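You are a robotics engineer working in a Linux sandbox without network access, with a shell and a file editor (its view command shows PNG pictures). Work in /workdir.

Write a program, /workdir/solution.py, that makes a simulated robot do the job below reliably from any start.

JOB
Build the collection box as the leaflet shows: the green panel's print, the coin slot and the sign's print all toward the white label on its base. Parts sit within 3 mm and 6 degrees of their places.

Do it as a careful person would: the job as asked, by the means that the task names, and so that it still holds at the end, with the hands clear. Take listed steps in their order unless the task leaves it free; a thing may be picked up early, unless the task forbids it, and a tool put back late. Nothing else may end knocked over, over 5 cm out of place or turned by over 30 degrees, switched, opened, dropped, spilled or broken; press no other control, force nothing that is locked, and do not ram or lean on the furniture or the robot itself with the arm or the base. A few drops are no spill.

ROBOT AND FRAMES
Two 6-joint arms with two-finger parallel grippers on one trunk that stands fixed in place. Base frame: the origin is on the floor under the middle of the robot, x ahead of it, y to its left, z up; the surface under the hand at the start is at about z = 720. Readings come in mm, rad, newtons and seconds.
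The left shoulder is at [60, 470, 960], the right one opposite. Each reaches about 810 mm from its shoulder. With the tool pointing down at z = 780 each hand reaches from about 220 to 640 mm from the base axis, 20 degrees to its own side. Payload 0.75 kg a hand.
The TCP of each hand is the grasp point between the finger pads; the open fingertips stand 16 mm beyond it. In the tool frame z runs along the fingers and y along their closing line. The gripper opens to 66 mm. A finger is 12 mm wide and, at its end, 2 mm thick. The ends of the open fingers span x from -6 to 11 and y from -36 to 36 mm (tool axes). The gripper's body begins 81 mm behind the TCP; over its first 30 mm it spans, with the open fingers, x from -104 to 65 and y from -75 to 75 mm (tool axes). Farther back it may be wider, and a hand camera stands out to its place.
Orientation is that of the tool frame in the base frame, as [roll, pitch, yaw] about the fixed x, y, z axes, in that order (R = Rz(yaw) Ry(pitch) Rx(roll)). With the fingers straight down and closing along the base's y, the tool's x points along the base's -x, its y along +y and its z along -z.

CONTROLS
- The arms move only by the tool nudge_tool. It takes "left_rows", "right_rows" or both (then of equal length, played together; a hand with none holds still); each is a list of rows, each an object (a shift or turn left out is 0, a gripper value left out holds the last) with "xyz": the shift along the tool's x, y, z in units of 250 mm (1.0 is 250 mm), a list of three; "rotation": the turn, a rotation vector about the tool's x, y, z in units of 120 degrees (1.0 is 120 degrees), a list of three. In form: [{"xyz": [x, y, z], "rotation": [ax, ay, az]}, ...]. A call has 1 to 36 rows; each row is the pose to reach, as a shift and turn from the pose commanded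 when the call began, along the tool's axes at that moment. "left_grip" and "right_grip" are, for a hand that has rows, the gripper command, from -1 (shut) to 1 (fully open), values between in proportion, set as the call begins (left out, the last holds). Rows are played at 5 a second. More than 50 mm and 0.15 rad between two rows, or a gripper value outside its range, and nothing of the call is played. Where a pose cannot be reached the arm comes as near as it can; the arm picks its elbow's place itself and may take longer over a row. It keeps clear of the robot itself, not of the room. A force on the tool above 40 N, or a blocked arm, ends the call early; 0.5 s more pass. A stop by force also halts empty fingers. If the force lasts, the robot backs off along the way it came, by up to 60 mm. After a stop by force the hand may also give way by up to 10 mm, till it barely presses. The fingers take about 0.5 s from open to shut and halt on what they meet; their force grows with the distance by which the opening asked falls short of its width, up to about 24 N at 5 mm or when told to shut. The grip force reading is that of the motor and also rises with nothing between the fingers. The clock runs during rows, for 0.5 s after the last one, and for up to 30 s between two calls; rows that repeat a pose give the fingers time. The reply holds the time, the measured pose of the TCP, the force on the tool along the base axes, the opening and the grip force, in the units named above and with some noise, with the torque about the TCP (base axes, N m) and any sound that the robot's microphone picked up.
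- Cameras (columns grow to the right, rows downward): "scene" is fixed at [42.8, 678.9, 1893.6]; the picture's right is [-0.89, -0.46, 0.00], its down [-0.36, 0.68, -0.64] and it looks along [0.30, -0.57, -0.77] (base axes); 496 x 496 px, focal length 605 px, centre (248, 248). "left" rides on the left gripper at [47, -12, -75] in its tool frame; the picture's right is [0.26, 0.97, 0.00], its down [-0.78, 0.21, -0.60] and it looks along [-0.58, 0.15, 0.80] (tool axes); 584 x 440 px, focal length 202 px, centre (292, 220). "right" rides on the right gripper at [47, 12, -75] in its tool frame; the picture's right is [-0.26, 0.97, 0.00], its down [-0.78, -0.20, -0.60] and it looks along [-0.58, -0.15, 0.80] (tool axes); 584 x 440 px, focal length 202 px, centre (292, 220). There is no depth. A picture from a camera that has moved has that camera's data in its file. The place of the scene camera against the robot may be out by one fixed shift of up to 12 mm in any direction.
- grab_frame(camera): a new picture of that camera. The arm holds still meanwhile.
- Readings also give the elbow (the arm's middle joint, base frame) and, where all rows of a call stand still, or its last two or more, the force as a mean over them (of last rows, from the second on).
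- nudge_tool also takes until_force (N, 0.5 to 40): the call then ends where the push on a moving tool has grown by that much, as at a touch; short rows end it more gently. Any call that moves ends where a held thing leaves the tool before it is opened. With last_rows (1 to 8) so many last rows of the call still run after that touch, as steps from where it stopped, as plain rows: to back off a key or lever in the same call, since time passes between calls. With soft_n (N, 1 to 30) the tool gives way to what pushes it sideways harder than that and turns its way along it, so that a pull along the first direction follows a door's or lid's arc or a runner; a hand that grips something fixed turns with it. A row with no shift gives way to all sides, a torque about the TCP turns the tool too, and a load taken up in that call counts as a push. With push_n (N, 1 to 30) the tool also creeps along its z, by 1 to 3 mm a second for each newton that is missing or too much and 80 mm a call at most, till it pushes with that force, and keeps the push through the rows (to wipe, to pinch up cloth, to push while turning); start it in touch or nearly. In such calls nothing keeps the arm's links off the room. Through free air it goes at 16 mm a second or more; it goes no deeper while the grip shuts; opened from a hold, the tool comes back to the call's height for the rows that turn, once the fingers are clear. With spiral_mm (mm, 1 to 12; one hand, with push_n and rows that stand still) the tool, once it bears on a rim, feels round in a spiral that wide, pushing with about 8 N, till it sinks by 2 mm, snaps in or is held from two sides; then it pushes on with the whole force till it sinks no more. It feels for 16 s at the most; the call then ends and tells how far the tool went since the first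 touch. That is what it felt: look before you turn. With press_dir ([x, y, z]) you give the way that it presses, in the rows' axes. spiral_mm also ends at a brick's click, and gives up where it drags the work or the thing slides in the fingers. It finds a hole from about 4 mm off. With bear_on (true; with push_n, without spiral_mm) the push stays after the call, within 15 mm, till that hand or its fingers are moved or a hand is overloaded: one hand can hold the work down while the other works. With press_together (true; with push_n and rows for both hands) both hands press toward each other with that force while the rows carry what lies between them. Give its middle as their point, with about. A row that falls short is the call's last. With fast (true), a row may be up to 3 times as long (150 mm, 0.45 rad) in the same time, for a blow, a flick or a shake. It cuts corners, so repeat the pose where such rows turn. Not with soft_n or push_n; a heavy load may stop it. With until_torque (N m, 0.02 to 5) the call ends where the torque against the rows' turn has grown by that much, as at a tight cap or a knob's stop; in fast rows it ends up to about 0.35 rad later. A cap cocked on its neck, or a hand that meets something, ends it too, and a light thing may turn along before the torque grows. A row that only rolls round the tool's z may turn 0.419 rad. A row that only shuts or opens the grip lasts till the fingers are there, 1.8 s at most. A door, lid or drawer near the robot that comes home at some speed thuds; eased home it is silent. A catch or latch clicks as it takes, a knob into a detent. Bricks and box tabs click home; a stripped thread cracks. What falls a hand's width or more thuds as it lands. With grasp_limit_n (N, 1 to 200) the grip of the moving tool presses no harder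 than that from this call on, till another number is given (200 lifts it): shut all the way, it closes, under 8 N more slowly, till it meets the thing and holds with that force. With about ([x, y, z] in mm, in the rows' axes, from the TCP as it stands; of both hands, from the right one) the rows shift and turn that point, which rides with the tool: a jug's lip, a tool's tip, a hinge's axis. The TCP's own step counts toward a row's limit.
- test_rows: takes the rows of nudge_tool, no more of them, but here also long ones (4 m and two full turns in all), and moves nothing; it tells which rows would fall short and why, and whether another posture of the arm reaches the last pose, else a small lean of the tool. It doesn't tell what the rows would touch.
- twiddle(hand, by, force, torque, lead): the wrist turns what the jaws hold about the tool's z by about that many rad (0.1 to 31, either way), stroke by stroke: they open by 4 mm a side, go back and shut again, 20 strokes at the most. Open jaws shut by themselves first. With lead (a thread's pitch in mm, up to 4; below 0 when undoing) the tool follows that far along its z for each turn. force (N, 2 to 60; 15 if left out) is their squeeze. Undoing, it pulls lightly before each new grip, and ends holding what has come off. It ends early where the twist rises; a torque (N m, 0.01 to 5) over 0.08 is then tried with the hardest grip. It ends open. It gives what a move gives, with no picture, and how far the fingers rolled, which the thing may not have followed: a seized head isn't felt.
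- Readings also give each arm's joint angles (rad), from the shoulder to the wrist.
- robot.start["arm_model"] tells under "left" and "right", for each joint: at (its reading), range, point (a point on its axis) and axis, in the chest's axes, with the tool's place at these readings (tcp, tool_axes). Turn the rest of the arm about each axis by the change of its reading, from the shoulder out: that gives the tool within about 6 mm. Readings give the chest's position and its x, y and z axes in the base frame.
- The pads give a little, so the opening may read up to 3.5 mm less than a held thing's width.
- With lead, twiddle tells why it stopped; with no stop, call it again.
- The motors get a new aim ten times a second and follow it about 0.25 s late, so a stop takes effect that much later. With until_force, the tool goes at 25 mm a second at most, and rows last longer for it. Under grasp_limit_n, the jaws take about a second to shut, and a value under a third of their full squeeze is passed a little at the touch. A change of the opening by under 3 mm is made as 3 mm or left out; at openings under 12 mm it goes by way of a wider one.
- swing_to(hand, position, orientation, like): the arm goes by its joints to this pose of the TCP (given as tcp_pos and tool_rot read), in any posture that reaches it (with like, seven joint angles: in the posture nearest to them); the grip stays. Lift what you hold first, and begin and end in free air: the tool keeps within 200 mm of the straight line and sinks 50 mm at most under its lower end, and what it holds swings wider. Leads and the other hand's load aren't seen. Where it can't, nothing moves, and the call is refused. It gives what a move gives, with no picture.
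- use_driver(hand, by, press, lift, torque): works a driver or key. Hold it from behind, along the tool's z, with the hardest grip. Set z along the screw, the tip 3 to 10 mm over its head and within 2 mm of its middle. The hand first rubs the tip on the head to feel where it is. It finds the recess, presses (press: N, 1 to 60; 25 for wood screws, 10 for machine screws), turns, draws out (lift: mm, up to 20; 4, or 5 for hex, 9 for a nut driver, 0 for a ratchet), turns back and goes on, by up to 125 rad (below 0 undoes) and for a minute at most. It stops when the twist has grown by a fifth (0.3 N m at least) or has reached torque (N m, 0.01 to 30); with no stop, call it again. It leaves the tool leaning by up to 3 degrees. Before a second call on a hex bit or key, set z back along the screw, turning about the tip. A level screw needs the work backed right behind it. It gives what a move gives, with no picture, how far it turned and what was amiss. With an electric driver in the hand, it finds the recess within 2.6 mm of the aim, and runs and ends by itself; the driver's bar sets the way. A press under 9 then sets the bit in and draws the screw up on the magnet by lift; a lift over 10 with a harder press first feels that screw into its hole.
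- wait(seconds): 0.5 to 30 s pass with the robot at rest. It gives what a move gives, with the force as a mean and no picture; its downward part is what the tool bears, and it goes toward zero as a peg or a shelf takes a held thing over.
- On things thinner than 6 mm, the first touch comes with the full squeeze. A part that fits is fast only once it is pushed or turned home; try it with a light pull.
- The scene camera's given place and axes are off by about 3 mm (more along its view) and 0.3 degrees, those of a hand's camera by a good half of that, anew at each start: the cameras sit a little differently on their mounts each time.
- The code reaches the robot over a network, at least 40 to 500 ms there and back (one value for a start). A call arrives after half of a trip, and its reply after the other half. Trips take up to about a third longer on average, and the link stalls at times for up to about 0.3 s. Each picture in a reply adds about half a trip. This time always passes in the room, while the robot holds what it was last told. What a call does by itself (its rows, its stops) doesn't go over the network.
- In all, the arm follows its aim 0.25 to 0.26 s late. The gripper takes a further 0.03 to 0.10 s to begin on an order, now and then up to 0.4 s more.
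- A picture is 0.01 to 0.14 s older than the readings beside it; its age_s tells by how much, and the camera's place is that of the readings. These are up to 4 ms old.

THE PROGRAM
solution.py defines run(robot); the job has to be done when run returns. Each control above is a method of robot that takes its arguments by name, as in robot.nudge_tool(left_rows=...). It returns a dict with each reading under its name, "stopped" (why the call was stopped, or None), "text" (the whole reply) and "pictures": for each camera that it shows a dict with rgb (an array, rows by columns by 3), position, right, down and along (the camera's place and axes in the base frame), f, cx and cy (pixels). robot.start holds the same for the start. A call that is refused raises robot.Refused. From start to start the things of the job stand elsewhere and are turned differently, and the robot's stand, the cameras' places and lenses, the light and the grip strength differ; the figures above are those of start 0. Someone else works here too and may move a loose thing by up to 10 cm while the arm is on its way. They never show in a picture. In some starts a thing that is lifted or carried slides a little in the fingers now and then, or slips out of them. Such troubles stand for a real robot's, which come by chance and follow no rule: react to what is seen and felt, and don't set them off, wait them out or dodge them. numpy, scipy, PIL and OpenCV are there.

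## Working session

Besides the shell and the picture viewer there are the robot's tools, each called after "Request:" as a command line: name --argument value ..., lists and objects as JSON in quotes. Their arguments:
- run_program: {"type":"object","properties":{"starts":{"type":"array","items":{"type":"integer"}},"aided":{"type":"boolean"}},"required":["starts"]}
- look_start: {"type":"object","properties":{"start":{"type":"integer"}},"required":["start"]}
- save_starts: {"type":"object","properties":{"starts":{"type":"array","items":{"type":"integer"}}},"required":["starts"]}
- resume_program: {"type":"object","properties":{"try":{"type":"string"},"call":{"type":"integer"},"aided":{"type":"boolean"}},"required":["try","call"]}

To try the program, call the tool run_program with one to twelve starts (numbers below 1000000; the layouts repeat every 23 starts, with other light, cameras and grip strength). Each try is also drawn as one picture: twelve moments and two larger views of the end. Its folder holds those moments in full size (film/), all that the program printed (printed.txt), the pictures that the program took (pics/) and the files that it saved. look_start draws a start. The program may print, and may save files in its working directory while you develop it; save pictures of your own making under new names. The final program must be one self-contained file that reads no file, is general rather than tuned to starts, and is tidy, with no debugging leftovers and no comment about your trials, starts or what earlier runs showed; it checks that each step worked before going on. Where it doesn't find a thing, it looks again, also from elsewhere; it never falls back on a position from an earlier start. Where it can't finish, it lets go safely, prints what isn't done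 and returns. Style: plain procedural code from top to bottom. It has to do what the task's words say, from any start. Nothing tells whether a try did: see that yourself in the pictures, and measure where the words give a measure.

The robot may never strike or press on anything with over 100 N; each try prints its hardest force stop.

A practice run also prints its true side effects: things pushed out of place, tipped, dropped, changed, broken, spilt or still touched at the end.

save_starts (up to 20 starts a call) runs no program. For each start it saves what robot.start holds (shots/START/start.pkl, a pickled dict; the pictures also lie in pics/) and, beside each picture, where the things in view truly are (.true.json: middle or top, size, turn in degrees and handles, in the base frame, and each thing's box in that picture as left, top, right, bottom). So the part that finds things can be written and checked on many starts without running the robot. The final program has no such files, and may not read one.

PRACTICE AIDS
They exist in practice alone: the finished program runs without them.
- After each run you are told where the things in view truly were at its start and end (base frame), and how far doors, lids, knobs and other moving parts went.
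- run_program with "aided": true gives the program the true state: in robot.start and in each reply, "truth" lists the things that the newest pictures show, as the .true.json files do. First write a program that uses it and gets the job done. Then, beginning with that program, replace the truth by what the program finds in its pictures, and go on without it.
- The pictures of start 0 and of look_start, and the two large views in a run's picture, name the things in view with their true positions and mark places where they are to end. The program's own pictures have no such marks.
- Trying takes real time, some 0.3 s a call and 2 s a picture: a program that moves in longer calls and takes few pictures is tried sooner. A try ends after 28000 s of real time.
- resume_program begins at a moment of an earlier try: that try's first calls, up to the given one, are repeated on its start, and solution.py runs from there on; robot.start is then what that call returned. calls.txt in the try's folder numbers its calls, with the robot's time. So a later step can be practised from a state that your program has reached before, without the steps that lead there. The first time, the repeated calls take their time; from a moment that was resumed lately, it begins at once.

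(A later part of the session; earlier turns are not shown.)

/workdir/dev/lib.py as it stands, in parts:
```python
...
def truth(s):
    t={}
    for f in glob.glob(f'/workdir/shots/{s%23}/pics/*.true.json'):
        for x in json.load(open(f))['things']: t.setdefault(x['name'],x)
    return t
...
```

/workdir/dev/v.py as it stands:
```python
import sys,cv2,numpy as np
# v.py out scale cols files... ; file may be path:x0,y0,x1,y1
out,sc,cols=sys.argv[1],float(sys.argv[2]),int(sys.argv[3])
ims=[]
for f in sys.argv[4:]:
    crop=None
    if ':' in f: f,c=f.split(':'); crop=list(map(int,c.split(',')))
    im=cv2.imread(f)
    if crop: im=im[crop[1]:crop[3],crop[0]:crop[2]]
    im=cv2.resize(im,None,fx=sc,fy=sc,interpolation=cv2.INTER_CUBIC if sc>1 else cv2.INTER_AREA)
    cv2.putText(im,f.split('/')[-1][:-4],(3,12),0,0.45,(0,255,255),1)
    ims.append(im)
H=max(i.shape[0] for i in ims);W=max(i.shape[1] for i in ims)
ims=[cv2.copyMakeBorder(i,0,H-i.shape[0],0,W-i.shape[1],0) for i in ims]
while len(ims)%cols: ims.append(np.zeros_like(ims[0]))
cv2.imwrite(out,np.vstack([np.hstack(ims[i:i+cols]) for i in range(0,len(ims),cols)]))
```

```bash
cd /workdir && cat src/c_motion.py src/d_job.py dev/x2.py dev/wrap.py dev/build.sh dev/show.py dev/lib.py
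```

```text
# ---------------------------------------------------------------- moving

def rest_offset(hand, joints):
    """How far each joint's aim lies from the joint when friction holds it neither way."""
    return SAG * tool_rates(*forward(hand, joints))[2] + world["drift"][hand]


def play(hand, aims, opening=None, **options):
    """Sends joint aims as rows; gives why the arm stopped early, if it did."""
    if opening is not None:
        options[hand + "_grip"] = opening / 33 - 1
    while aims:
        back, rows = inv(forward(hand, world["aim"][hand])[0]), []
        while aims and len(rows) < 36 and (not rows or norm(rows[-1]["rotation"]) < 1.3):
            world["aim"][hand] = aims.pop(0)
            step = back @ forward(hand, world["aim"][hand])[0]
            rows.append({"xyz": (step[:3, 3] / 250).tolist(), "rotation": (turn_of(step) / 120).tolist()})
        before = read_joints(hand)
        world["reply"] = world["robot"].nudge_tool(**{hand + "_rows": rows}, **options)
        loosen(hand, 0.02 + 0.15 * np.sqrt(norm(read_joints(hand) - before)) * np.ones(6))
        if world["reply"]["stopped"] or "push_n" in options:
            world["goal"][hand] = read_joints(hand)
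            world["aim"][hand] = read_joints(hand) + rest_offset(hand, read_joints(hand))
            return world["reply"]["stopped"]
    return None


def move(hand, poses, pace=30, touching=False, opening=None):
    """Takes the tool along straight lines through the poses, at most pace mm a row.

    Each joint is aimed beyond its goal by its sag and its friction.  In free air the way starts
    where the arm is, and the miss at its end is learnt; in touch it goes on from the last goal.
    """
    offset = world["offset"][hand]
    joints = (world["goal"][hand] if touching else read_joints(hand)) + offset
    lead = world["aim"][hand] - (joints - offset) - rest_offset(hand, joints - offset)
    aims = []
    for pose in poses:
        first, start = joints, forward(hand, joints)[0]
        far = norm(turn_of(inv(start) @ pose)) > 20 or norm(pose[:3, 3] - start[:3, 3]) > 150
        last = solve(hand, pose, None if far else first)[0]
        rows = int(np.ceil(1.3 * max(norm(pose[:3, 3] - start[:3, 3]) / pace, abs(last - first).max() / min(0.11, pace / 100), 0.1)))
        for share in np.arange(1, rows + 1) / rows:
            share -= 0.3 * np.sin(2 * np.pi * share) / (2 * np.pi)
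            guess = first + (last - first) * share
            waypoint = forward(hand, guess)[0]
            waypoint[:3, 3] = start[:3, 3] + (pose[:3, 3] - start[:3, 3]) * share
            previous, joints = joints, solve(hand, waypoint, guess)[0]
            lead = np.clip(lead + 4 * (joints - previous), -PLAY, PLAY)
            aims.append(joints - offset + rest_offset(hand, joints - offset) + lead)
    world["goal"][hand] = joints - offset
    stopped = play(hand, in_short_steps(hand, aims + aims[-1:]), opening)
    if not touching:
        world["drift"][hand] = np.clip(world["drift"][hand] + 0.6 * (world["goal"][hand] - read_joints(hand)), -0.04, 0.04)
    return stopped


def in_short_steps(hand, aims):
    """Puts more aims in between wherever a row would be too long."""
    steps, last = [], world["aim"][hand]
    for aim in aims:
        step = inv(forward(hand, last)[0]) @ forward(hand, aim)[0]
        count = int(max(norm(step[:3, 3]) / 45, norm(turn_of(step)) / 8)) + 1
        steps += [last + (aim - last) * (k + 1) / count for k in range(count)]
        last = aim
    return steps


def settle(hand, pose, within=1.0, pace=30, opening=None):
    """Moves to a pose in free air and corrects the miss."""
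    for _ in range(4):
        stopped = move(hand, [pose], pace, opening=opening)
        miss = inv(pose) @ where(hand)
        if stopped or max(norm(miss[:3, 3]), 1.5 * norm(turn_of(miss))) < within:
            return stopped
        pace, opening = 4, None
    return None


def set_fingers(hand, opening):
    play(hand, [world["aim"][hand]] * 5, opening)


def grip_pose(point, face, lean):
    """The tool's pose for a pinch at a point: turned about the upright, then leant about its closing line."""
    return frame(point, (0, 0, face)) @ frame(turn=(0, lean, 0)) @ DOWN @ frame(-PINCH)


# ---------------------------------------------------------------- finding

# Where each hand looks over the table from: x, y, z of its pinch, its turn and its lean.
LOOKOUTS = {"left": [(330, 90, 1000, 0, -22), (340, 280, 1000, 0, -18), (330, 60, 1000, 0, -4), (400, 120, 980, -20, -32)],
            "right": [(330, -330, 1020, 0, -22), (330, -330, 1020, 0, -2), (330, -130, 1000, 10, -22), (400, -300, 1000, 0, -32)]}
CLEAR = 875    # the height at which fingertips and what they carry pass over the parts


def survey(hand, names):
    for name in names:
        assume(name, None, NOWHERE, np.zeros(6))
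    for x, y, z, face, lean in LOOKOUTS[hand]:
        move(hand, [grip_pose((x, y, z), face, lean)])
        view = snap(hand)
        names = [name for name in names if not detect(view, name, (470, y), 300)]
        if "base" in known_things():
            confirm(view, "base")
        if not names:
            return True
    return False


def look(hand, *names):
    return fit(snap(hand), names)[0]


def best_grip(options):
    """Of (hand, grip, lean, poses of the thing), the hand and grip that reach all poses with the least lean."""
    best, best_worth = None, -np.inf
    for hand, grip, lean, poses in sorted(options, key=lambda option: abs(option[2])):
        cost = 0.008 * abs(lean) + 0.01 * max(0, -lean - 8)
        if 0.4 - cost > best_worth:
            margin = min(room(hand, pose @ grip) for pose in poses)
            if margin > 0.05 and min(margin, 0.4) - cost > best_worth:
                best, best_worth = (hand, grip), min(margin, 0.4) - cost
    return best


def free_place():
    """A place for the base that both arms reach, with a clear way there."""
    start = where("base")
    others = np.vstack([apply(where(name), fringe(x, y, 0)) for name, x, y in
                        (("lid", 68, 68), ("post block", 120, 25), ("panel block", 120, 65))])
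    best, best_cost = None, np.inf
    for x in range(365, 440, 10):
        for y in range(-110, 40, 10):
            goal = level(x, y, TABLE, yaw_of(start))
            clear = min(abs(apply(inv(between(start, goal, share)), others)[:, :2]).max(1).min() - 72 for share in (0.3, 0.6, 1))
            cost = np.hypot(x - 365, y + 45) + 4 * max(0, 35 - clear)
            if cost < best_cost:
                best, best_cost = goal, cost
    return best


def draw_base_near():
    start, goal = where("base"), free_place()
    options = [(hand, level(0, 0, 0, side) @ grip_pose((x, 65.2, 24), face, lean) @ frame((0.8, 0, 8)), lean, (raised(start, 50), start, goal))
               for hand in HANDS for side in (0, 90, 180, 270) for x in (-48, 48) for face in (0, 180) for lean in (0, 12, -12, 24, -24)]
    hand, grip = best_grip(options)
    note("drag", hand, six(goal), six(grip))  #DEV
    move(hand, [raised(where("base") @ grip, 150)], opening=28)
    loosen("base", [4, 4, 0, 0, 0, 2])
    assert confirm(snap(hand), "base")
    for height in (50, 22):
        settle(hand, where("base") @ grip @ frame((0, 0, -height)), 1.5)
        look(hand, "base")
    settle(hand, where("base") @ grip @ frame((0, 0, -12)), 1.0, 6)
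    move(hand, [where("base") @ grip], 4)
    set_fingers(hand, 0)
    note("gap", gap(hand)); assert gap(hand) > 10
    hand_over("base", hand, [1, 1, 1, 1, 1, 1])
    move(hand, [goal @ inv(world["pose"]["base"])], 12, touching=True)
    end = where("base")
    assume("base", None, level(end[0, 3], end[1, 3], TABLE, yaw_of(end)), [3, 3, 0.2, 0.05, 0.05, 3])
    move(hand, [where(hand)], opening=28)
    move(hand, [where(hand) @ frame((0, 0, -30))], 10)
    move(hand, [raised(where(hand), 130)])
    assert confirm(snap(hand), "base")
    return hand


def read_grooves(view, name):
    """Turns the post's frame so that its grooves lie where the picture shows them."""
    memory, tried = remember(), []
    for yaw in (0, 90, 180, 270):
        world["pose"][name] = world["pose"][name] @ level(0, 0, 0, yaw)
        shares, score = fit(view, [name, "post block"])
        tried.append((shares[name], remember()))
        restore(memory)
    restore(max(tried, key=lambda entry: entry[0])[1])


# ---------------------------------------------------------------- the parts

SOCKETS = [level(-48, -48, 8, 0), level(48, -48, 8, 90), level(48, 48, 8, 180), level(-48, 48, 8, 270)]
IN_HAND = [1, 1, 1, 1.5, 1.5, 0.7]          # how much a held part may have shifted between two looks
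SEATED = [0.3, 0.3, 0.2, 0.2, 0.2, 1]       # how far a part that is home may lie from its place

# For each kind of part: the point of the pinch, the part's thickness there, the opening to come with,
# how deep it goes into its seat, its half sizes there, and by how many degrees it is tilted to go in.
KINDS = {"post": dict(pinch=(-2.5, -2.5, 50), thick=20, opening=38, depth=16, half=(10, 10), tilt=(5, 5)),
         "panel": dict(pinch=(0, 0, 55), thick=3, opening=24, depth=100, half=(42.5, 1.5), tilt=(6, 6)),
         "lid": dict(pinch=(0, 3.8, 24), thick=22, opening=44, depth=8, half=(58, 58), tilt=(2, 2)),
         "sign": dict(pinch=(0, 0, 68), thick=4, opening=26, depth=13, half=(18, 2), tilt=(6, 6))}


def kind_of(name):
    return KINDS["post" if name in POSTS else "panel" if name in PANELS else name]


def holder_of(name):
    """The thing on the table that the part stands in, or the part itself."""
    return world["parent"][name] or name


def grips_for(name):
    """The pinches that suit a part, each with its lean; posts are pinched across their row."""
    grips = []
    for face in (0, 90, 180, 270) if name in POSTS else (0, 180):
        if name not in POSTS or abs((world["pose"][name] @ level(0, 0, 0, face))[0, 0]) > 0.7:
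            point = np.array(kind_of(name)["pinch"], float)
            if name in POSTS:
                point[1 - face // 90 % 2] = 0
            grips += [(grip_pose(point, face, lean), lean) for lean in (0, 8, -8, 15, -15, 22, -22, 30, -30)]
    return grips


def deviation(name, place):
    """The part's shift and turn from its place on the base."""
    pose = inv(where("base") @ place) @ where(name)
    return pose[:3, 3], turn_of(pose)


def take(hand, name, place):
    kind, holder = kind_of(name), holder_of(name)
    if name in POSTS:
        above = [where(holder) @ grip_pose(world["pose"][name][:3, 3] + (0, 0, 150), face, 0) for face in (0, 180)]
        move(hand, [max(above, key=lambda pose: room(hand, pose))], opening=kind["opening"])
        loosen(holder, [4, 4, 0, 0, 0, 2])
        view = snap(hand)
        assert confirm(view, holder)
        read_grooves(view, name)
    target = where("base") @ place
    poses = [raised(where(name), CLEAR - 20 - where(name)[2, 3]), where(name), target, raised(target, kind["depth"] + 25)]
    grip = best_grip([(hand, grip, lean, poses) for grip, lean in grips_for(name)])[1]
    note(name, "grip", six(grip), [round(room(hand, p @ grip), 2) for p in poses])  #DEV
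    hover = CLEAR - 10 - (where(name) @ grip)[2, 3] + 16
    move(hand, [raised(where(name) @ grip, hover)], opening=kind["opening"])
    loosen(holder, [4, 4, 0, 0, 0, 2])
    assert confirm(snap(hand), holder, *[name][:name != holder])
    settle(hand, raised(where(name) @ grip, 14), 1.5, 15)
    look(hand, *{name, holder})
    settle(hand, where(name) @ grip, 1.2, 5)
    set_fingers(hand, 0)
    note("gap", gap(hand))  #DEV
    assert abs(gap(hand) - kind["thick"] + 1) < 2
    hand_over(name, hand, [1, 1, 0.5, 2, 1, 1])
    start = where(hand)
    move(hand, [raised(start, 26)], 6, touching=True)
    move(hand, [raised(start, CLEAR - 20 - where(name)[2, 3] + 26)])
    look(hand, name)
    note("in hand", six(grip @ world["pose"][name]))  #DEV


def watch(hand, name, shift=1.0):
    """Measures the held part and the box in one picture."""
    loosen(name, IN_HAND)
    loosen("base", np.array([1, 1, 0, 0, 0, 0.5]) * shift)
    standing = [post for post in POSTS if world["parent"][post] == "base"]
    for post in standing:
        assume(post, "base", world["place"][post], SEATED)
    return look(hand, "base", name, *standing)


def poised(name, place, lead, inset, height, tilt, swing=0):
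    """The tool's pose that holds a part over its seat, tilted down toward its lead corner.

    That corner lies by inset inside the seat's corner, at a height over the seat's rim,
    and the part is swung about it so that its other end goes that far toward the lead side.
    """
    kind = kind_of(name)
    corner = np.r_[lead * kind["half"], 0]
    angles = lead * kind["tilt"] * tilt
    pose = frame(corner + (*(-lead * inset), kind["depth"] + height), (0, 0, -lead.prod() * swing / kind["half"][0] / 2 / DEG))
    return where("base") @ place @ pose @ frame(turn=(-angles[1], angles[0], 0)) @ frame(-corner) @ inv(world["pose"][name])


def insert(hand, name, place):
    kind = kind_of(name)
    shoulder = apply(world["chest"], world["model"][hand]["point"][1])
    lead = np.sign(apply(inv(where("base") @ place), shoulder)[:2])
    if name in POSTS:
        inset = 2.5
        stages = [[(2.5, -4, 1), (-4, -6, 1), (-2, -11, 1)], [(0, -14, 0), (0, -23, 0)]]
    else:
        inset = np.array([2.2, 1.2])
        stages = [[(inset, -4, 1)], [((2.2, -7), -5, 1)], [((-1.5, 0), -6, 1, -1.5)], [((-1.5, 0), -13, 1, -1.5)], [((-1.5, 0), -14, 1, 7)],
                  [((0, 0), -22, 0.5)], [(0, -30, 0)], [(0, -107, 0)]]
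    over = max(25, CLEAR - 20 - (where("base") @ place)[2, 3] - kind["depth"])
    move(hand, [poised(name, place, lead, inset, over, 1)])
    watch(hand, name, 3)
    if over > 30:
        move(hand, [poised(name, place, lead, inset, 25, 1)], 15)
    settle(hand, poised(name, place, lead, inset, 7, 1), 1.5, 6)
    watch(hand, name)
    settle(hand, poised(name, place, lead, inset, 3, 1), 0.9, 3)
    note("hover", lead, *deviation(name, place))  #DEV
    for stage in stages:
        move(hand, [poised(name, place, lead, *step) for step in stage], 2 if stage[-1][1] > -50 else 6, touching=True)
        watch(hand, name)
        note("   stage", stage[-1], *[np.round(d, 1) for d in deviation(name, place)], six(where("base"))[[0, 1, 5]].round(1))  #DEV
    assert deviation(name, place)[0][2] < 3
    hand_over(name, "base", SEATED)
    move(hand, [where(hand)], opening=kind["opening"])
    move(hand, [raised(where(hand), CLEAR + 10 - where(hand)[2, 3])], 15)
    assume(name, "base", place, [1, 1, 1, 0.7, 0.7, 1.5])
    loosen("base", [1, 1, 0, 0, 0, 0.5])
    look(hand, "base", name)
    note("left", *deviation(name, place))  #DEV
    assume(name, "base", place, SEATED)
def run(robot):
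    begin(robot)
    survey("left", ["base", "lid"]); move("left", [grip_pose((330, 250, 1000), 0, -10)]); survey("right", ["post block", "panel block"])
    hand = draw_base_near()
    if hand == "left": move("left", [grip_pose((330, 250, 1000), 0, -10)])
    world["place"] = dict(zip(POSTS, sorted(SOCKETS, key=lambda s: -norm((where("base") @ s)[:2, 3] - (60, -470)))))
    world["place"].update(zip(PANELS, [level(0, 50.5, 24), level(-50.5, 0, 24, 90), level(50.5, 0, 24, 90), level(0, -50.5, 24)]))
    for name in POSTS + PANELS:
        take("right", name, world["place"][name]); insert("right", name, world["place"][name])


# ======================= development harness (not part of the final program)
import pickle, time, traceback
np.set_printoptions(precision=2, suppress=True, linewidth=220)
LOG = []; CALLS = [0]; TR = []
def state():
    s = {k: (v.copy() if hasattr(v, 'copy') else v) for k, v in world.items() if k not in ('robot', 'reply')}
    s['reply'] = {k: v for k, v in world['reply'].items() if k not in ('pictures',)}
    return s
def note(*a):
    TR.append('%3d %5.0f ' % (CALLS[0], world['reply']['clock']) + ' '.join(('%.2f' % x if isinstance(x, float) else str(x)) for x in a))
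def six(T): return np.r_[T[:3, 3], turn_of(T)]
class Proxy:
    def __init__(s, r): s.r = r; s.start = r.start
    def __getattr__(s, n):
        f = getattr(s.r, n)
        def g(**k):
            r = f(**k); CALLS[0] += 1
            if n == 'grab_frame':
                p = r['pictures'][k['camera']]
                LOG.append(dict(call=CALLS[0], hand=k['camera'], before=state(), pic={a: b for a, b in p.items() if a != 'rgb'}, truth=r.get('truth'), fits=[]))
            else:
                snd = [l for l in r['text'].split('\n') if any(w in l.lower() for w in ('sound', 'hear', 'click', 'thud'))]
                if r.get('stopped') or snd: note('REPLY', n, r.get('stopped'), snd)
            return r
        return g
_fit, _move, _detect, _run = fit, move, detect, run
QUIET = [0]
def fit(view, names):
    b = {n: inv(where(view['camera'])) @ where(n) for n in names}
    r = _fit(view, names)
    if not QUIET[0]:
        note('fit', view['hand'][0], ' '.join('%s=%.2f(%.1f)' % (n, r[0][n], norm(apply(inv(where(view['camera'])) @ where(n), (0, 0, 20)) - apply(b[n], (0, 0, 20)))) for n in names))
        LOG[-1]['fits'].append(list(names)); LOG[-1]['fitted'] = state()
    return r
def detect(view, name, *a):
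    QUIET[0] += 1; r = _detect(view, name, *a); QUIET[0] -= 1
    note('detect', name, r, six(where(name)) if r else ''); return r
_agreement = agreement
def agreement(view, name):
    r = _agreement(view, name)
    if not QUIET[0]: TR[-1] += ' col %.2f/%.1f' % r
    return r
MOVES = []
def move(hand, poses, *a, **k):
    q0 = read_joints(hand); r = _move(hand, poses, *a, **k)
    m = where(hand) @ inv(poses[-1]); e = np.r_[where(hand)[:3, 3] - poses[-1][:3, 3], turn_of(m)]
    MOVES.append((CALLS[0], hand, q0, read_joints(hand), world['goal'][hand], world['aim'][hand], e, k.get('touching', False)))
    if VERBOSE: note('  move', hand[0], e.round(1), np.round(world['reply'][hand + '_wrist_force']))
    return r
def checkpoint(tag):
    pickle.dump(state(), open('ck_%s.pkl' % tag, 'wb')); note('CHECKPOINT', tag, 'call', CALLS[0])
def resume(robot, run, call):
    e = [e for e in pickle.load(open('/workdir/runs/%s/log.pkl' % run, 'rb'))[0] if e['call'] == call][0]
    world.clear(); world.update(e.get('fitted', e['before'])); world['robot'] = robot; CALLS[0] = call
def run(robot):
    t0 = time.process_time()
    try:
        _run(Proxy(robot))
    except Exception:
        TR.append(traceback.format_exc()); print(traceback.format_exc()[-600:])
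    finally:
        note('END cpu', time.process_time() - t0, {h: (world['offset'][h] / DEG).round(1) for h in HANDS})
        pickle.dump((LOG, MOVES, state()), open('log.pkl', 'wb')); open('trace.txt', 'w').write('\n'.join(TR) + '\n')
#!/bin/bash
# build.sh [experiment file]   -> solution.py with the dev harness;  build.sh final -> the tidy program
cd /workdir
if [ "$1" = final ]; then cat src/[a-y]_*.py | grep -v '#DEV$' > solution.py
else (cat src/[a-y]_*.py; echo; echo "VERBOSE = ${V:-0}"; [ -n "$1" ] && cat "$1"; cat dev/wrap.py) > solution.py; fi
python3 -c "import ast;ast.parse(open('solution.py').read())" && wc -l solution.py
# show.py RUN scale cols crop(x0,y0,x1,y1 or -) call[b|r] ... : overlays after (default) / before (b) the fit, or raw (r)
from lib import *
import sys
LOG=load(sys.argv[1])[0]; sc=float(sys.argv[2]); ims=[]
x0,y0,x1,y1=[int(int(a)*sc) for a in (sys.argv[4] if sys.argv[4]!='-' else '0,0,584,440').split(',')]
for a in sys.argv[5:]:
    c=int(a.rstrip('br')); e=min(LOG,key=lambda e:abs(e['call']-c)); v=at(e,'before' if a[-1]=='b' or 'fitted' not in e else 'fitted')
    im=overlay(v,['none'] if a[-1]=='r' else None,sc)[y0:y1,x0:x1].copy(); cv2.putText(im,str(e['call']),(3,14),0,.5,(0,255,255)); ims.append(im)
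sheet(ims,int(sys.argv[3]))
# loads the sources as one module, for offline work
import glob, pickle, json, time
exec(''.join(open(f).read() for f in sorted(glob.glob('/workdir/src/[a-y]_*.py'))))
np.set_printoptions(precision=2,suppress=True,linewidth=200)
TN={'base':'collection box base','lid':'slotted lid','sign':'egg-shaped sign','sign block':'egg-shaped sign'}
def truth(s):
    t={}
    for f in glob.glob(f'/workdir/shots/{s%23}/pics/*.true.json'):
        for x in json.load(open(f))['things']: t.setdefault(x['name'],x)
    return t
def overlay(view,names=None,sc=2):
    im=cv2.resize((255*(view['image'][...,::-1].clip(0,255)/255)**.8).astype(np.uint8),None,fx=sc,fy=sc,interpolation=cv2.INTER_CUBIC)
    for n in names or known_things():
        if n not in world['pose']: continue
        px,nr,_,_=edge_samples(view,n)
        if not len(px): continue
        pl,st=edge_peaks(view,px,nr,3); m=(st*np.exp(-.5*(pl/.8)**2)).max(1)
        for u,k in zip(px,m): cv2.circle(im,tuple(int(a*16) for a in (u+.5)*sc-.5),12,(0,255,0) if k>.25 else (0,0,255),-1,cv2.LINE_AA,4)
    return im
class Fake:
    def grab_frame(s,camera): return {'pictures':{camera:s.pic}}
def load(run):
    run=glob.glob(f'/workdir/runs/{run}*')[0] if '/' not in run else run
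    LOG,MOVES,end=pickle.load(open(run+'/log.pkl','rb'))
    fs=[f for f in sorted(glob.glob(run+'/pics/*.png'),key=lambda f:int(f.split('/')[-1].split('_')[0])) if 'scene' not in f]
    for e,f in zip(LOG,fs[len(fs)-len(LOG):]): e['file']=f
    return LOG,MOVES,end
def at(e,when='before'):
    world.clear(); world.update({k:(v.copy() if hasattr(v,'copy') else v) for k,v in e[when].items()}); world['reply']=e['before']['reply']
    if when=='after': world['offset']=dict(world['offset'])
    r=world['robot']=Fake(); r.pic=dict(e['pic'],rgb=cv2.imread(e['file'])[...,::-1]); return snap(e['hand'])
def six(T): return np.r_[T[:3,3],turn_of(T)]
def sheet(ims,cols,f='m.png'):
    h=max(i.shape[0] for i in ims); w=max(i.shape[1] for i in ims); ims=[cv2.copyMakeBorder(i,0,h-i.shape[0],0,w-i.shape[1],0) for i in ims]
    ims+=[ims[0]*0]*(-len(ims)%cols); cv2.imwrite(f,np.vstack([np.hstack(ims[i:i+cols]) for i in range(0,len(ims),cols)]))
```

```bash
cd /workdir && ls runs && cut -c1-200 runs/013_start0/trace.txt && cat runs/013_start0/calls.txt | cut -c1-150 | head -40
```

```text
002_start1
004_start0
005_start0
006_start0
007_start0
008_start0
009_start0
009_start12
009_start20
009_start4
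010_start0
011_start0
012_start0
013_start0
  2     3 detect base True [535.84 -58.29 720.    -0.     0.   -49.15]
  2     3 detect lid True [473.05 143.35 719.99  -0.     0.   -87.77]
  2     3 fit l base=0.92(0.2)
  5    10 detect post block True [ 357.28 -323.89  720.      0.     -0.    -75.31]
  5    10 detect panel block True [ 559.11 -392.09  720.01    0.     -0.    -83.14]
  5    10 fit r base=0.95(25.7)
  5    10 drag right [385.  -80.  720.    0.    0.  -52.9] [ 45.3 -65.2  32.  180.   -0.    0. ]
  7    20 fit r base=0.96(4.9)
  9    22 fit r base=0.12(1.5)
 11    24 fit r base=0.14(0.7)
 15    32 gap 0.00
Traceback (most recent call last):
  File "solution.py", line 959, in run
    _run(Proxy(robot))
    ~~~~^^^^^^^^^^^^^^
  File "solution.py", line 894, in run
    hand = draw_base_near()
  File "solution.py", line 738, in draw_base_near
    note("gap", gap(hand)); assert gap(hand) > 10
                                   ^^^^^^^^^^^^^^
AssertionError

 15    32 END cpu 4.26 {'left': array([ 1.1, -0.6,  0.1, -0.9, -0.7, -2. ]), 'right': array([-0.7,  0.3, -0.3,  2. ,  1.2, -1. ])}
1 3.1 s nudge_tool
2 3.5 s grab_frame
3 7.7 s nudge_tool
4 10.2 s nudge_tool
5 10.5 s grab_frame
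6 19.6 s nudge_tool
7 19.9 s grab_frame
8 22.1 s nudge_tool
9 22.4 s grab_frame
10 24.0 s nudge_tool
11 24.3 s grab_frame
12 26.1 s nudge_tool
13 27.3 s nudge_tool
14 29.4 s nudge_tool
15 31.5 s nudge_tool
```

View /workdir/start0/pics/000_scene.png

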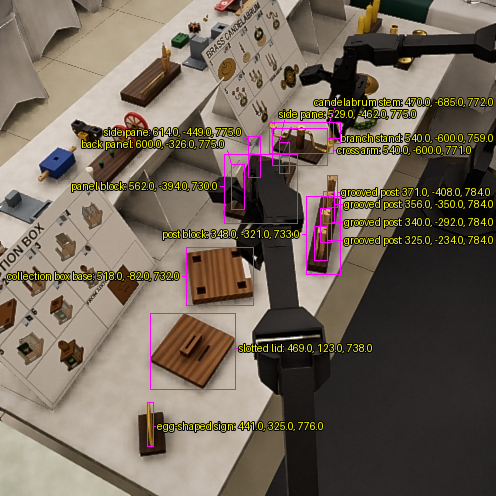

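```bash
cd /workdir/dev && python3 show.py 013_start0 1 3 - 7 9b 11b
```

```text
(no output)
```

View /workdir/dev/m.png

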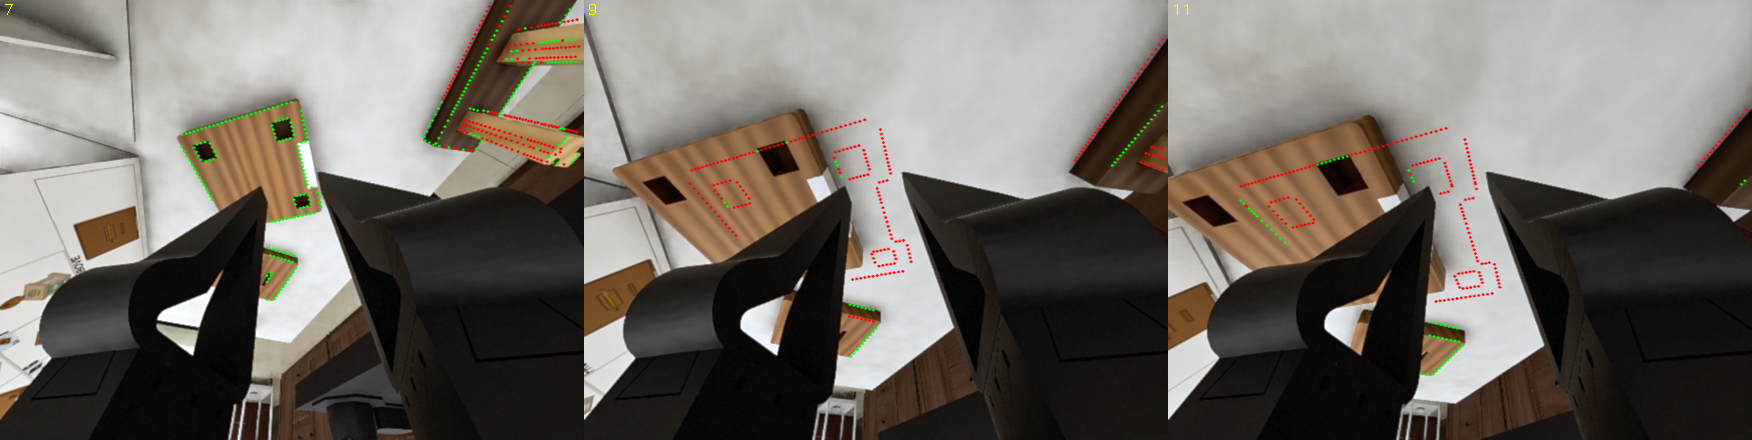

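```bash
cd /workdir/dev && cat > t6.py <<'E'
from lib import *
for s in range(23):
    t=truth(s)
    if s==0: print({k:v for k,v in t.items() if any(w in k for w in ('front','sign','green'))}); print(list(t))
    g=lambda w:[v for k,v in t.items() if w in k]
    print(s,[ (w,[x.get('turn') or x.get('turn_deg') for x in g(w)]) for w in ('panel block','front','back panel','sign','box base','lid')])
E
python3 t6.py | cut -c1-900; ls ../runs/00[4-8]*/pics | head -80 | tr '\n' ' '
```

```text
{'front panel': {'name': 'front panel', 'centre': [511.0, -339.0, 775.0], 'size': [85.0, 3.0, 98.0], 'yaw': -82.0, 'tilt': 2, 'foot_top_z': [726.0, 824.0]}, 'egg-shaped sign': {'name': 'egg-shaped sign', 'centre': [441.0, 325.0, 776.0], 'size': [81.0, 4.0, 102.0], 'yaw': -54.0, 'tilt': 3, 'foot_top_z': [725.0, 827.0], 'box': [147, 402, 153, 446]}}
['collection box base', 'grooved post', 'front panel', 'side pane', 'back panel', 'slotted lid', 'egg-shaped sign', 'post block', 'panel block', 'cross arm', 'branch stand', 'candelabrum stem']
0 [('panel block', [None]), ('front', [None]), ('back panel', [None]), ('sign', [None]), ('box base', [None]), ('lid', [None])]
1 [('panel block', [None]), ('front', [None]), ('back panel', [None]), ('sign', [None]), ('box base', [None]), ('lid', [None])]
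2 [('panel block', [None]), ('front', [None]), ('back panel', [None]), ('sign', [None]), ('box base', [None]), ('lid', [None])]
3 [('panel block', [None]), ('front', [None]), ('back panel', [None]), ('sign', [None]), ('box base', [None]), ('lid', [None])]
4 [('panel block', [None]), ('front', [None]), ('back panel', [None]), ('sign', [None]), ('box base', [None]), ('lid', [None])]
5 [('panel block', [None]), ('front', [None]), ('back panel', [None]), ('sign', [None]), ('box base', [None]), ('lid', [None])]
6 [('panel block', [None]), ('front', [None]), ('back panel', [None]), ('sign', [None]), ('box base', [None]), ('lid', [None])]
7 [('panel block', [None]), ('front', [None]), ('back panel', [None]), ('sign', [None]), ('box base', [None]), ('lid', [None])]
8 [('panel block', [None]), ('front', [None]), ('back panel', [None]), ('sign', [None]), ('box base', [None]), ('lid', [None])]
9 [('panel block', [None]), ('front', [None]), ('back panel', [None]), ('sign', [None, None]), ('box base', [None]), ('lid', [None])]
10 [('panel block', [None]), ('front', [None]), ('back panel', [None]), ('sign', [None]), ('box base', [None]), ('lid', [None])]
11 [('panel block', [None]), ('front', [None]), ('back panel', [None]), ('sign', [None]), ('box base', [None]), ('lid', [None])]
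12 [('panel block', [None]), ('front', [None]), ('back panel', [None]), ('sign', [None]), ('box base', [None]), ('lid', [None])]
13 [('panel block', [None]), ('front', []), ('back panel', [None]), ('sign', [None, None]), ('box base', [None]), ('lid', [None])]
14 [('panel block', [None]), ('front', [None]), ('back panel', [None]), ('sign', [None, None]), ('box base', [None]), ('lid', [None])]
15 [('panel block', [None]), ('front', [None]), ('back panel', [None]), ('sign', [None]), ('box base', [None]), ('lid', [None])]
16 [('panel block', [None]), ('front', [None]), ('back panel', [None]), ('sign', [None]), ('box base', [None]), ('lid', [None])]
17 [('panel block', [None]), ('front', [None]), ('back panel', [None]), ('sign', [None]), ('box base', [None]), ('lid', [None])]
18 [('panel block', [None]), ('front', [None]), ('back panel', [None]), ('sign', [None]), ('box base', [None]), ('lid', [None])]
19 [('panel block', [None]), ('front', [None]), ('back panel', [None]), ('sign', [None]), ('box base', [None]), ('lid', [None])]
20 [('panel block', [None]), ('front', [None]), ('back panel', [None]), ('sign', [None]), ('box base', [None]), ('lid', [None])]
21 [('panel block', [None]), ('front', [None]), ('back panel', [None]), ('sign', [None]), ('box base', [None]), ('lid', [None])]
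22 [('panel block', [None]), ('front', [None]), ('back panel', [None]), ('sign', [None]), ('box base', [None]), ('lid', [None])]
../runs/004_start0/pics: 000_left.json 000_left.png 000_right.json 000_right.png 000_scene.json 000_scene.png 002_right.json 002_right.png 004_right.json 004_right.png 007_right.json 007_right.png 009_right.json 009_right.png 013_left.json 013_left.png 016_left.json 016_left.png 018_left.json 018_left.png 020_left.json 020_left.png 023_left.json 023_left.png 025_left.json 025_left.png 028_left.json 028_left.png 030_left.json 030_left.png 032_left.json 032_left.png 035_left.json 035_left.png 037_left.json 037_left.png 040_left.json 040_left.png  ../runs/005_start0/pics: 000_left.json 000_left.png 000_right.json 000_right.png 000_scene.json 000_scene.png 003_right.json 003_right.png 007_right.json 007_right.png 014_right.json 014_right.png 021_right.json 021_right.png 025_right.json 025_right.png 028_right.json 028_right.png 036_right.json 036_right.png 043_right.json 043_right.png 047_right.json 047_right.png 050_right.json 050_right.png 058_right.json 058_right.png 065_right.json 065_right.png 068_right.json 068_right.png 071_right.json 071_right.png 081_right.json 081_right.png 084_right.json 084_right.png 094_right.json 
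```

```bash
cd /workdir/dev && cat > t6.py <<'E'
from lib import *
for s in range(23):
    t=truth(s)
    print(s,[ (w[:6],t[w]['yaw'],*[int(x) for x in t[w]['centre'][:2]]) for w in ('panel block','front panel','post block','egg-shaped sign','collection box base','slotted lid') if w in t])
E
python3 t6.py | tr -d "'()" ; python3 v.py m.png 1 4 ../runs/004_start0/pics/0{02,04,07,09}_right.png ../runs/004_start0/pics/0{30,32,35,37}_left.png
```

```text
0 [panel , -82.0, 562, -394, front , -82.0, 511, -339, post b, -75.0, 348, -321, egg-sh, -54.0, 441, 325, collec, -53.0, 518, -82, slotte, -92.0, 469, 123]
1 [panel , -81.0, 549, -372, front , -81.0, 496, -318, post b, -90.0, 355, -331, egg-sh, -58.0, 442, 301, collec, -50.0, 510, -88, slotte, -74.0, 487, 124]
2 [panel , -81.0, 550, -306, front , -81.0, 497, -252, post b, -87.0, 404, -319, egg-sh, -78.0, 454, 365, collec, -102.0, 543, -3, slotte, -117.0, 506, 191]
3 [panel , -97.0, 499, -335, front , -97.0, 463, -269, post b, -92.0, 356, -381, egg-sh, -79.0, 500, 319, collec, -69.0, 450, -66, slotte, -71.0, 370, 130]
4 [panel , -91.0, 556, -345, front , -91.0, 514, -283, post b, -80.0, 402, -327, egg-sh, -59.0, 409, 363, collec, -77.0, 520, -5, slotte, -93.0, 576, 192]
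5 [panel , -90.0, 524, -372, front , -90.0, 481, -310, post b, -73.0, 350, -325, egg-sh, -50.0, 514, 317, collec, -104.0, 449, -89, slotte, -114.0, 459, 133]
6 [panel , -89.0, 571, -331, front , -89.0, 528, -269, post b, -68.0, 419, -319, egg-sh, -65.0, 407, 369, collec, -110.0, 493, -11, slotte, -90.0, 514, 193]
7 [panel , -91.0, 571, -303, front , -91.0, 529, -240, post b, -82.0, 430, -369, egg-sh, -77.0, 574, 326, collec, -117.0, 520, -35, slotte, -92.0, 520, 163]
8 [panel , -89.0, 564, -296, front , -89.0, 520, -235, post b, -83.0, 400, -336, egg-sh, -111.0, 495, 341, collec, -110.0, 479, -28, slotte, -82.0, 468, 158]
9 [panel , -90.0, 539, -397, front , -90.0, 496, -335, post b, -96.0, 399, -312, egg-sh, -116.0, 422, 307, collec, -120.0, 506, -67, slotte, -91.0, 395, 119]
10 [panel , -83.0, 524, -300, front , -83.0, 474, -243, post b, -77.0, 310, -313, egg-sh, -121.0, 496, 323, collec, -74.0, 427, -54, slotte, -105.0, 415, 143]
11 [panel , -77.0, 508, -347, front , -77.0, 452, -297, post b, -89.0, 362, -387, egg-sh, -79.0, 468, 308, collec, -106.0, 411, -66, slotte, -79.0, 493, 122]
12 [panel , -84.0, 578, -301, front , -84.0, 529, -244, post b, -98.0, 423, -313, egg-sh, -84.0, 380, 334, collec, -97.0, 534, -26, slotte, -105.0, 515, 164]
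13 [panel , -94.0, 554, -298, post b, -75.0, 384, -322, egg-sh, -106.0, 404, 337, collec, -91.0, 492, -35, slotte, -122.0, 431, 177]
14 [panel , -80.0, 555, -355, front , -80.0, 502, -301, post b, -84.0, 360, -317, egg-sh, -68.0, 450, 310, collec, -75.0, 511, -56, slotte, -109.0, 442, 145]
15 [panel , -89.0, 573, -318, front , -89.0, 529, -257, post b, -98.0, 437, -336, egg-sh, -76.0, 523, 345, collec, -61.0, 474, -19, slotte, -79.0, 489, 200]
16 [panel , -95.0, 565, -342, front , -95.0, 527, -277, post b, -120.0, 372, -363, egg-sh, -116.0, 522, 294, collec, -53.0, 519, -84, slotte, -60.0, 443, 130]
17 [panel , -90.0, 545, -299, front , -90.0, 502, -237, post b, -66.0, 364, -288, egg-sh, -71.0, 508, 389, collec, -67.0, 505, -19, slotte, -81.0, 450, 199]
18 [panel , -90.0, 572, -319, front , -90.0, 529, -257, post b, -84.0, 438, -295, egg-sh, -94.0, 426, 360, collec, -65.0, 508, -15, slotte, -85.0, 450, 189]
19 [panel , -101.0, 570, -341, front , -101.0, 539, -272, post b, -111.0, 366, -343, egg-sh, -61.0, 473, 306, collec, -63.0, 458, -61, slotte, -90.0, 456, 148]
20 [panel , -84.0, 496, -346, front , -84.0, 447, -289, post b, -99.0, 306, -348, egg-sh, -114.0, 529, 312, collec, -94.0, 453, -20, slotte, -98.0, 436, 155]
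21 [panel , -85.0, 547, -328, front , -85.0, 499, -270, post b, -87.0, 376, -306, egg-sh, -117.0, 451, 374, collec, -121.0, 472, 7, slotte, -95.0, 476, 208]
22 [panel , -91.0, 554, -331, front , -91.0, 512, -268, post b, -72.0, 400, -291, egg-sh, -77.0, 599, 326, collec, -107.0, 475, -14, slotte, -98.0, 559, 188]
```

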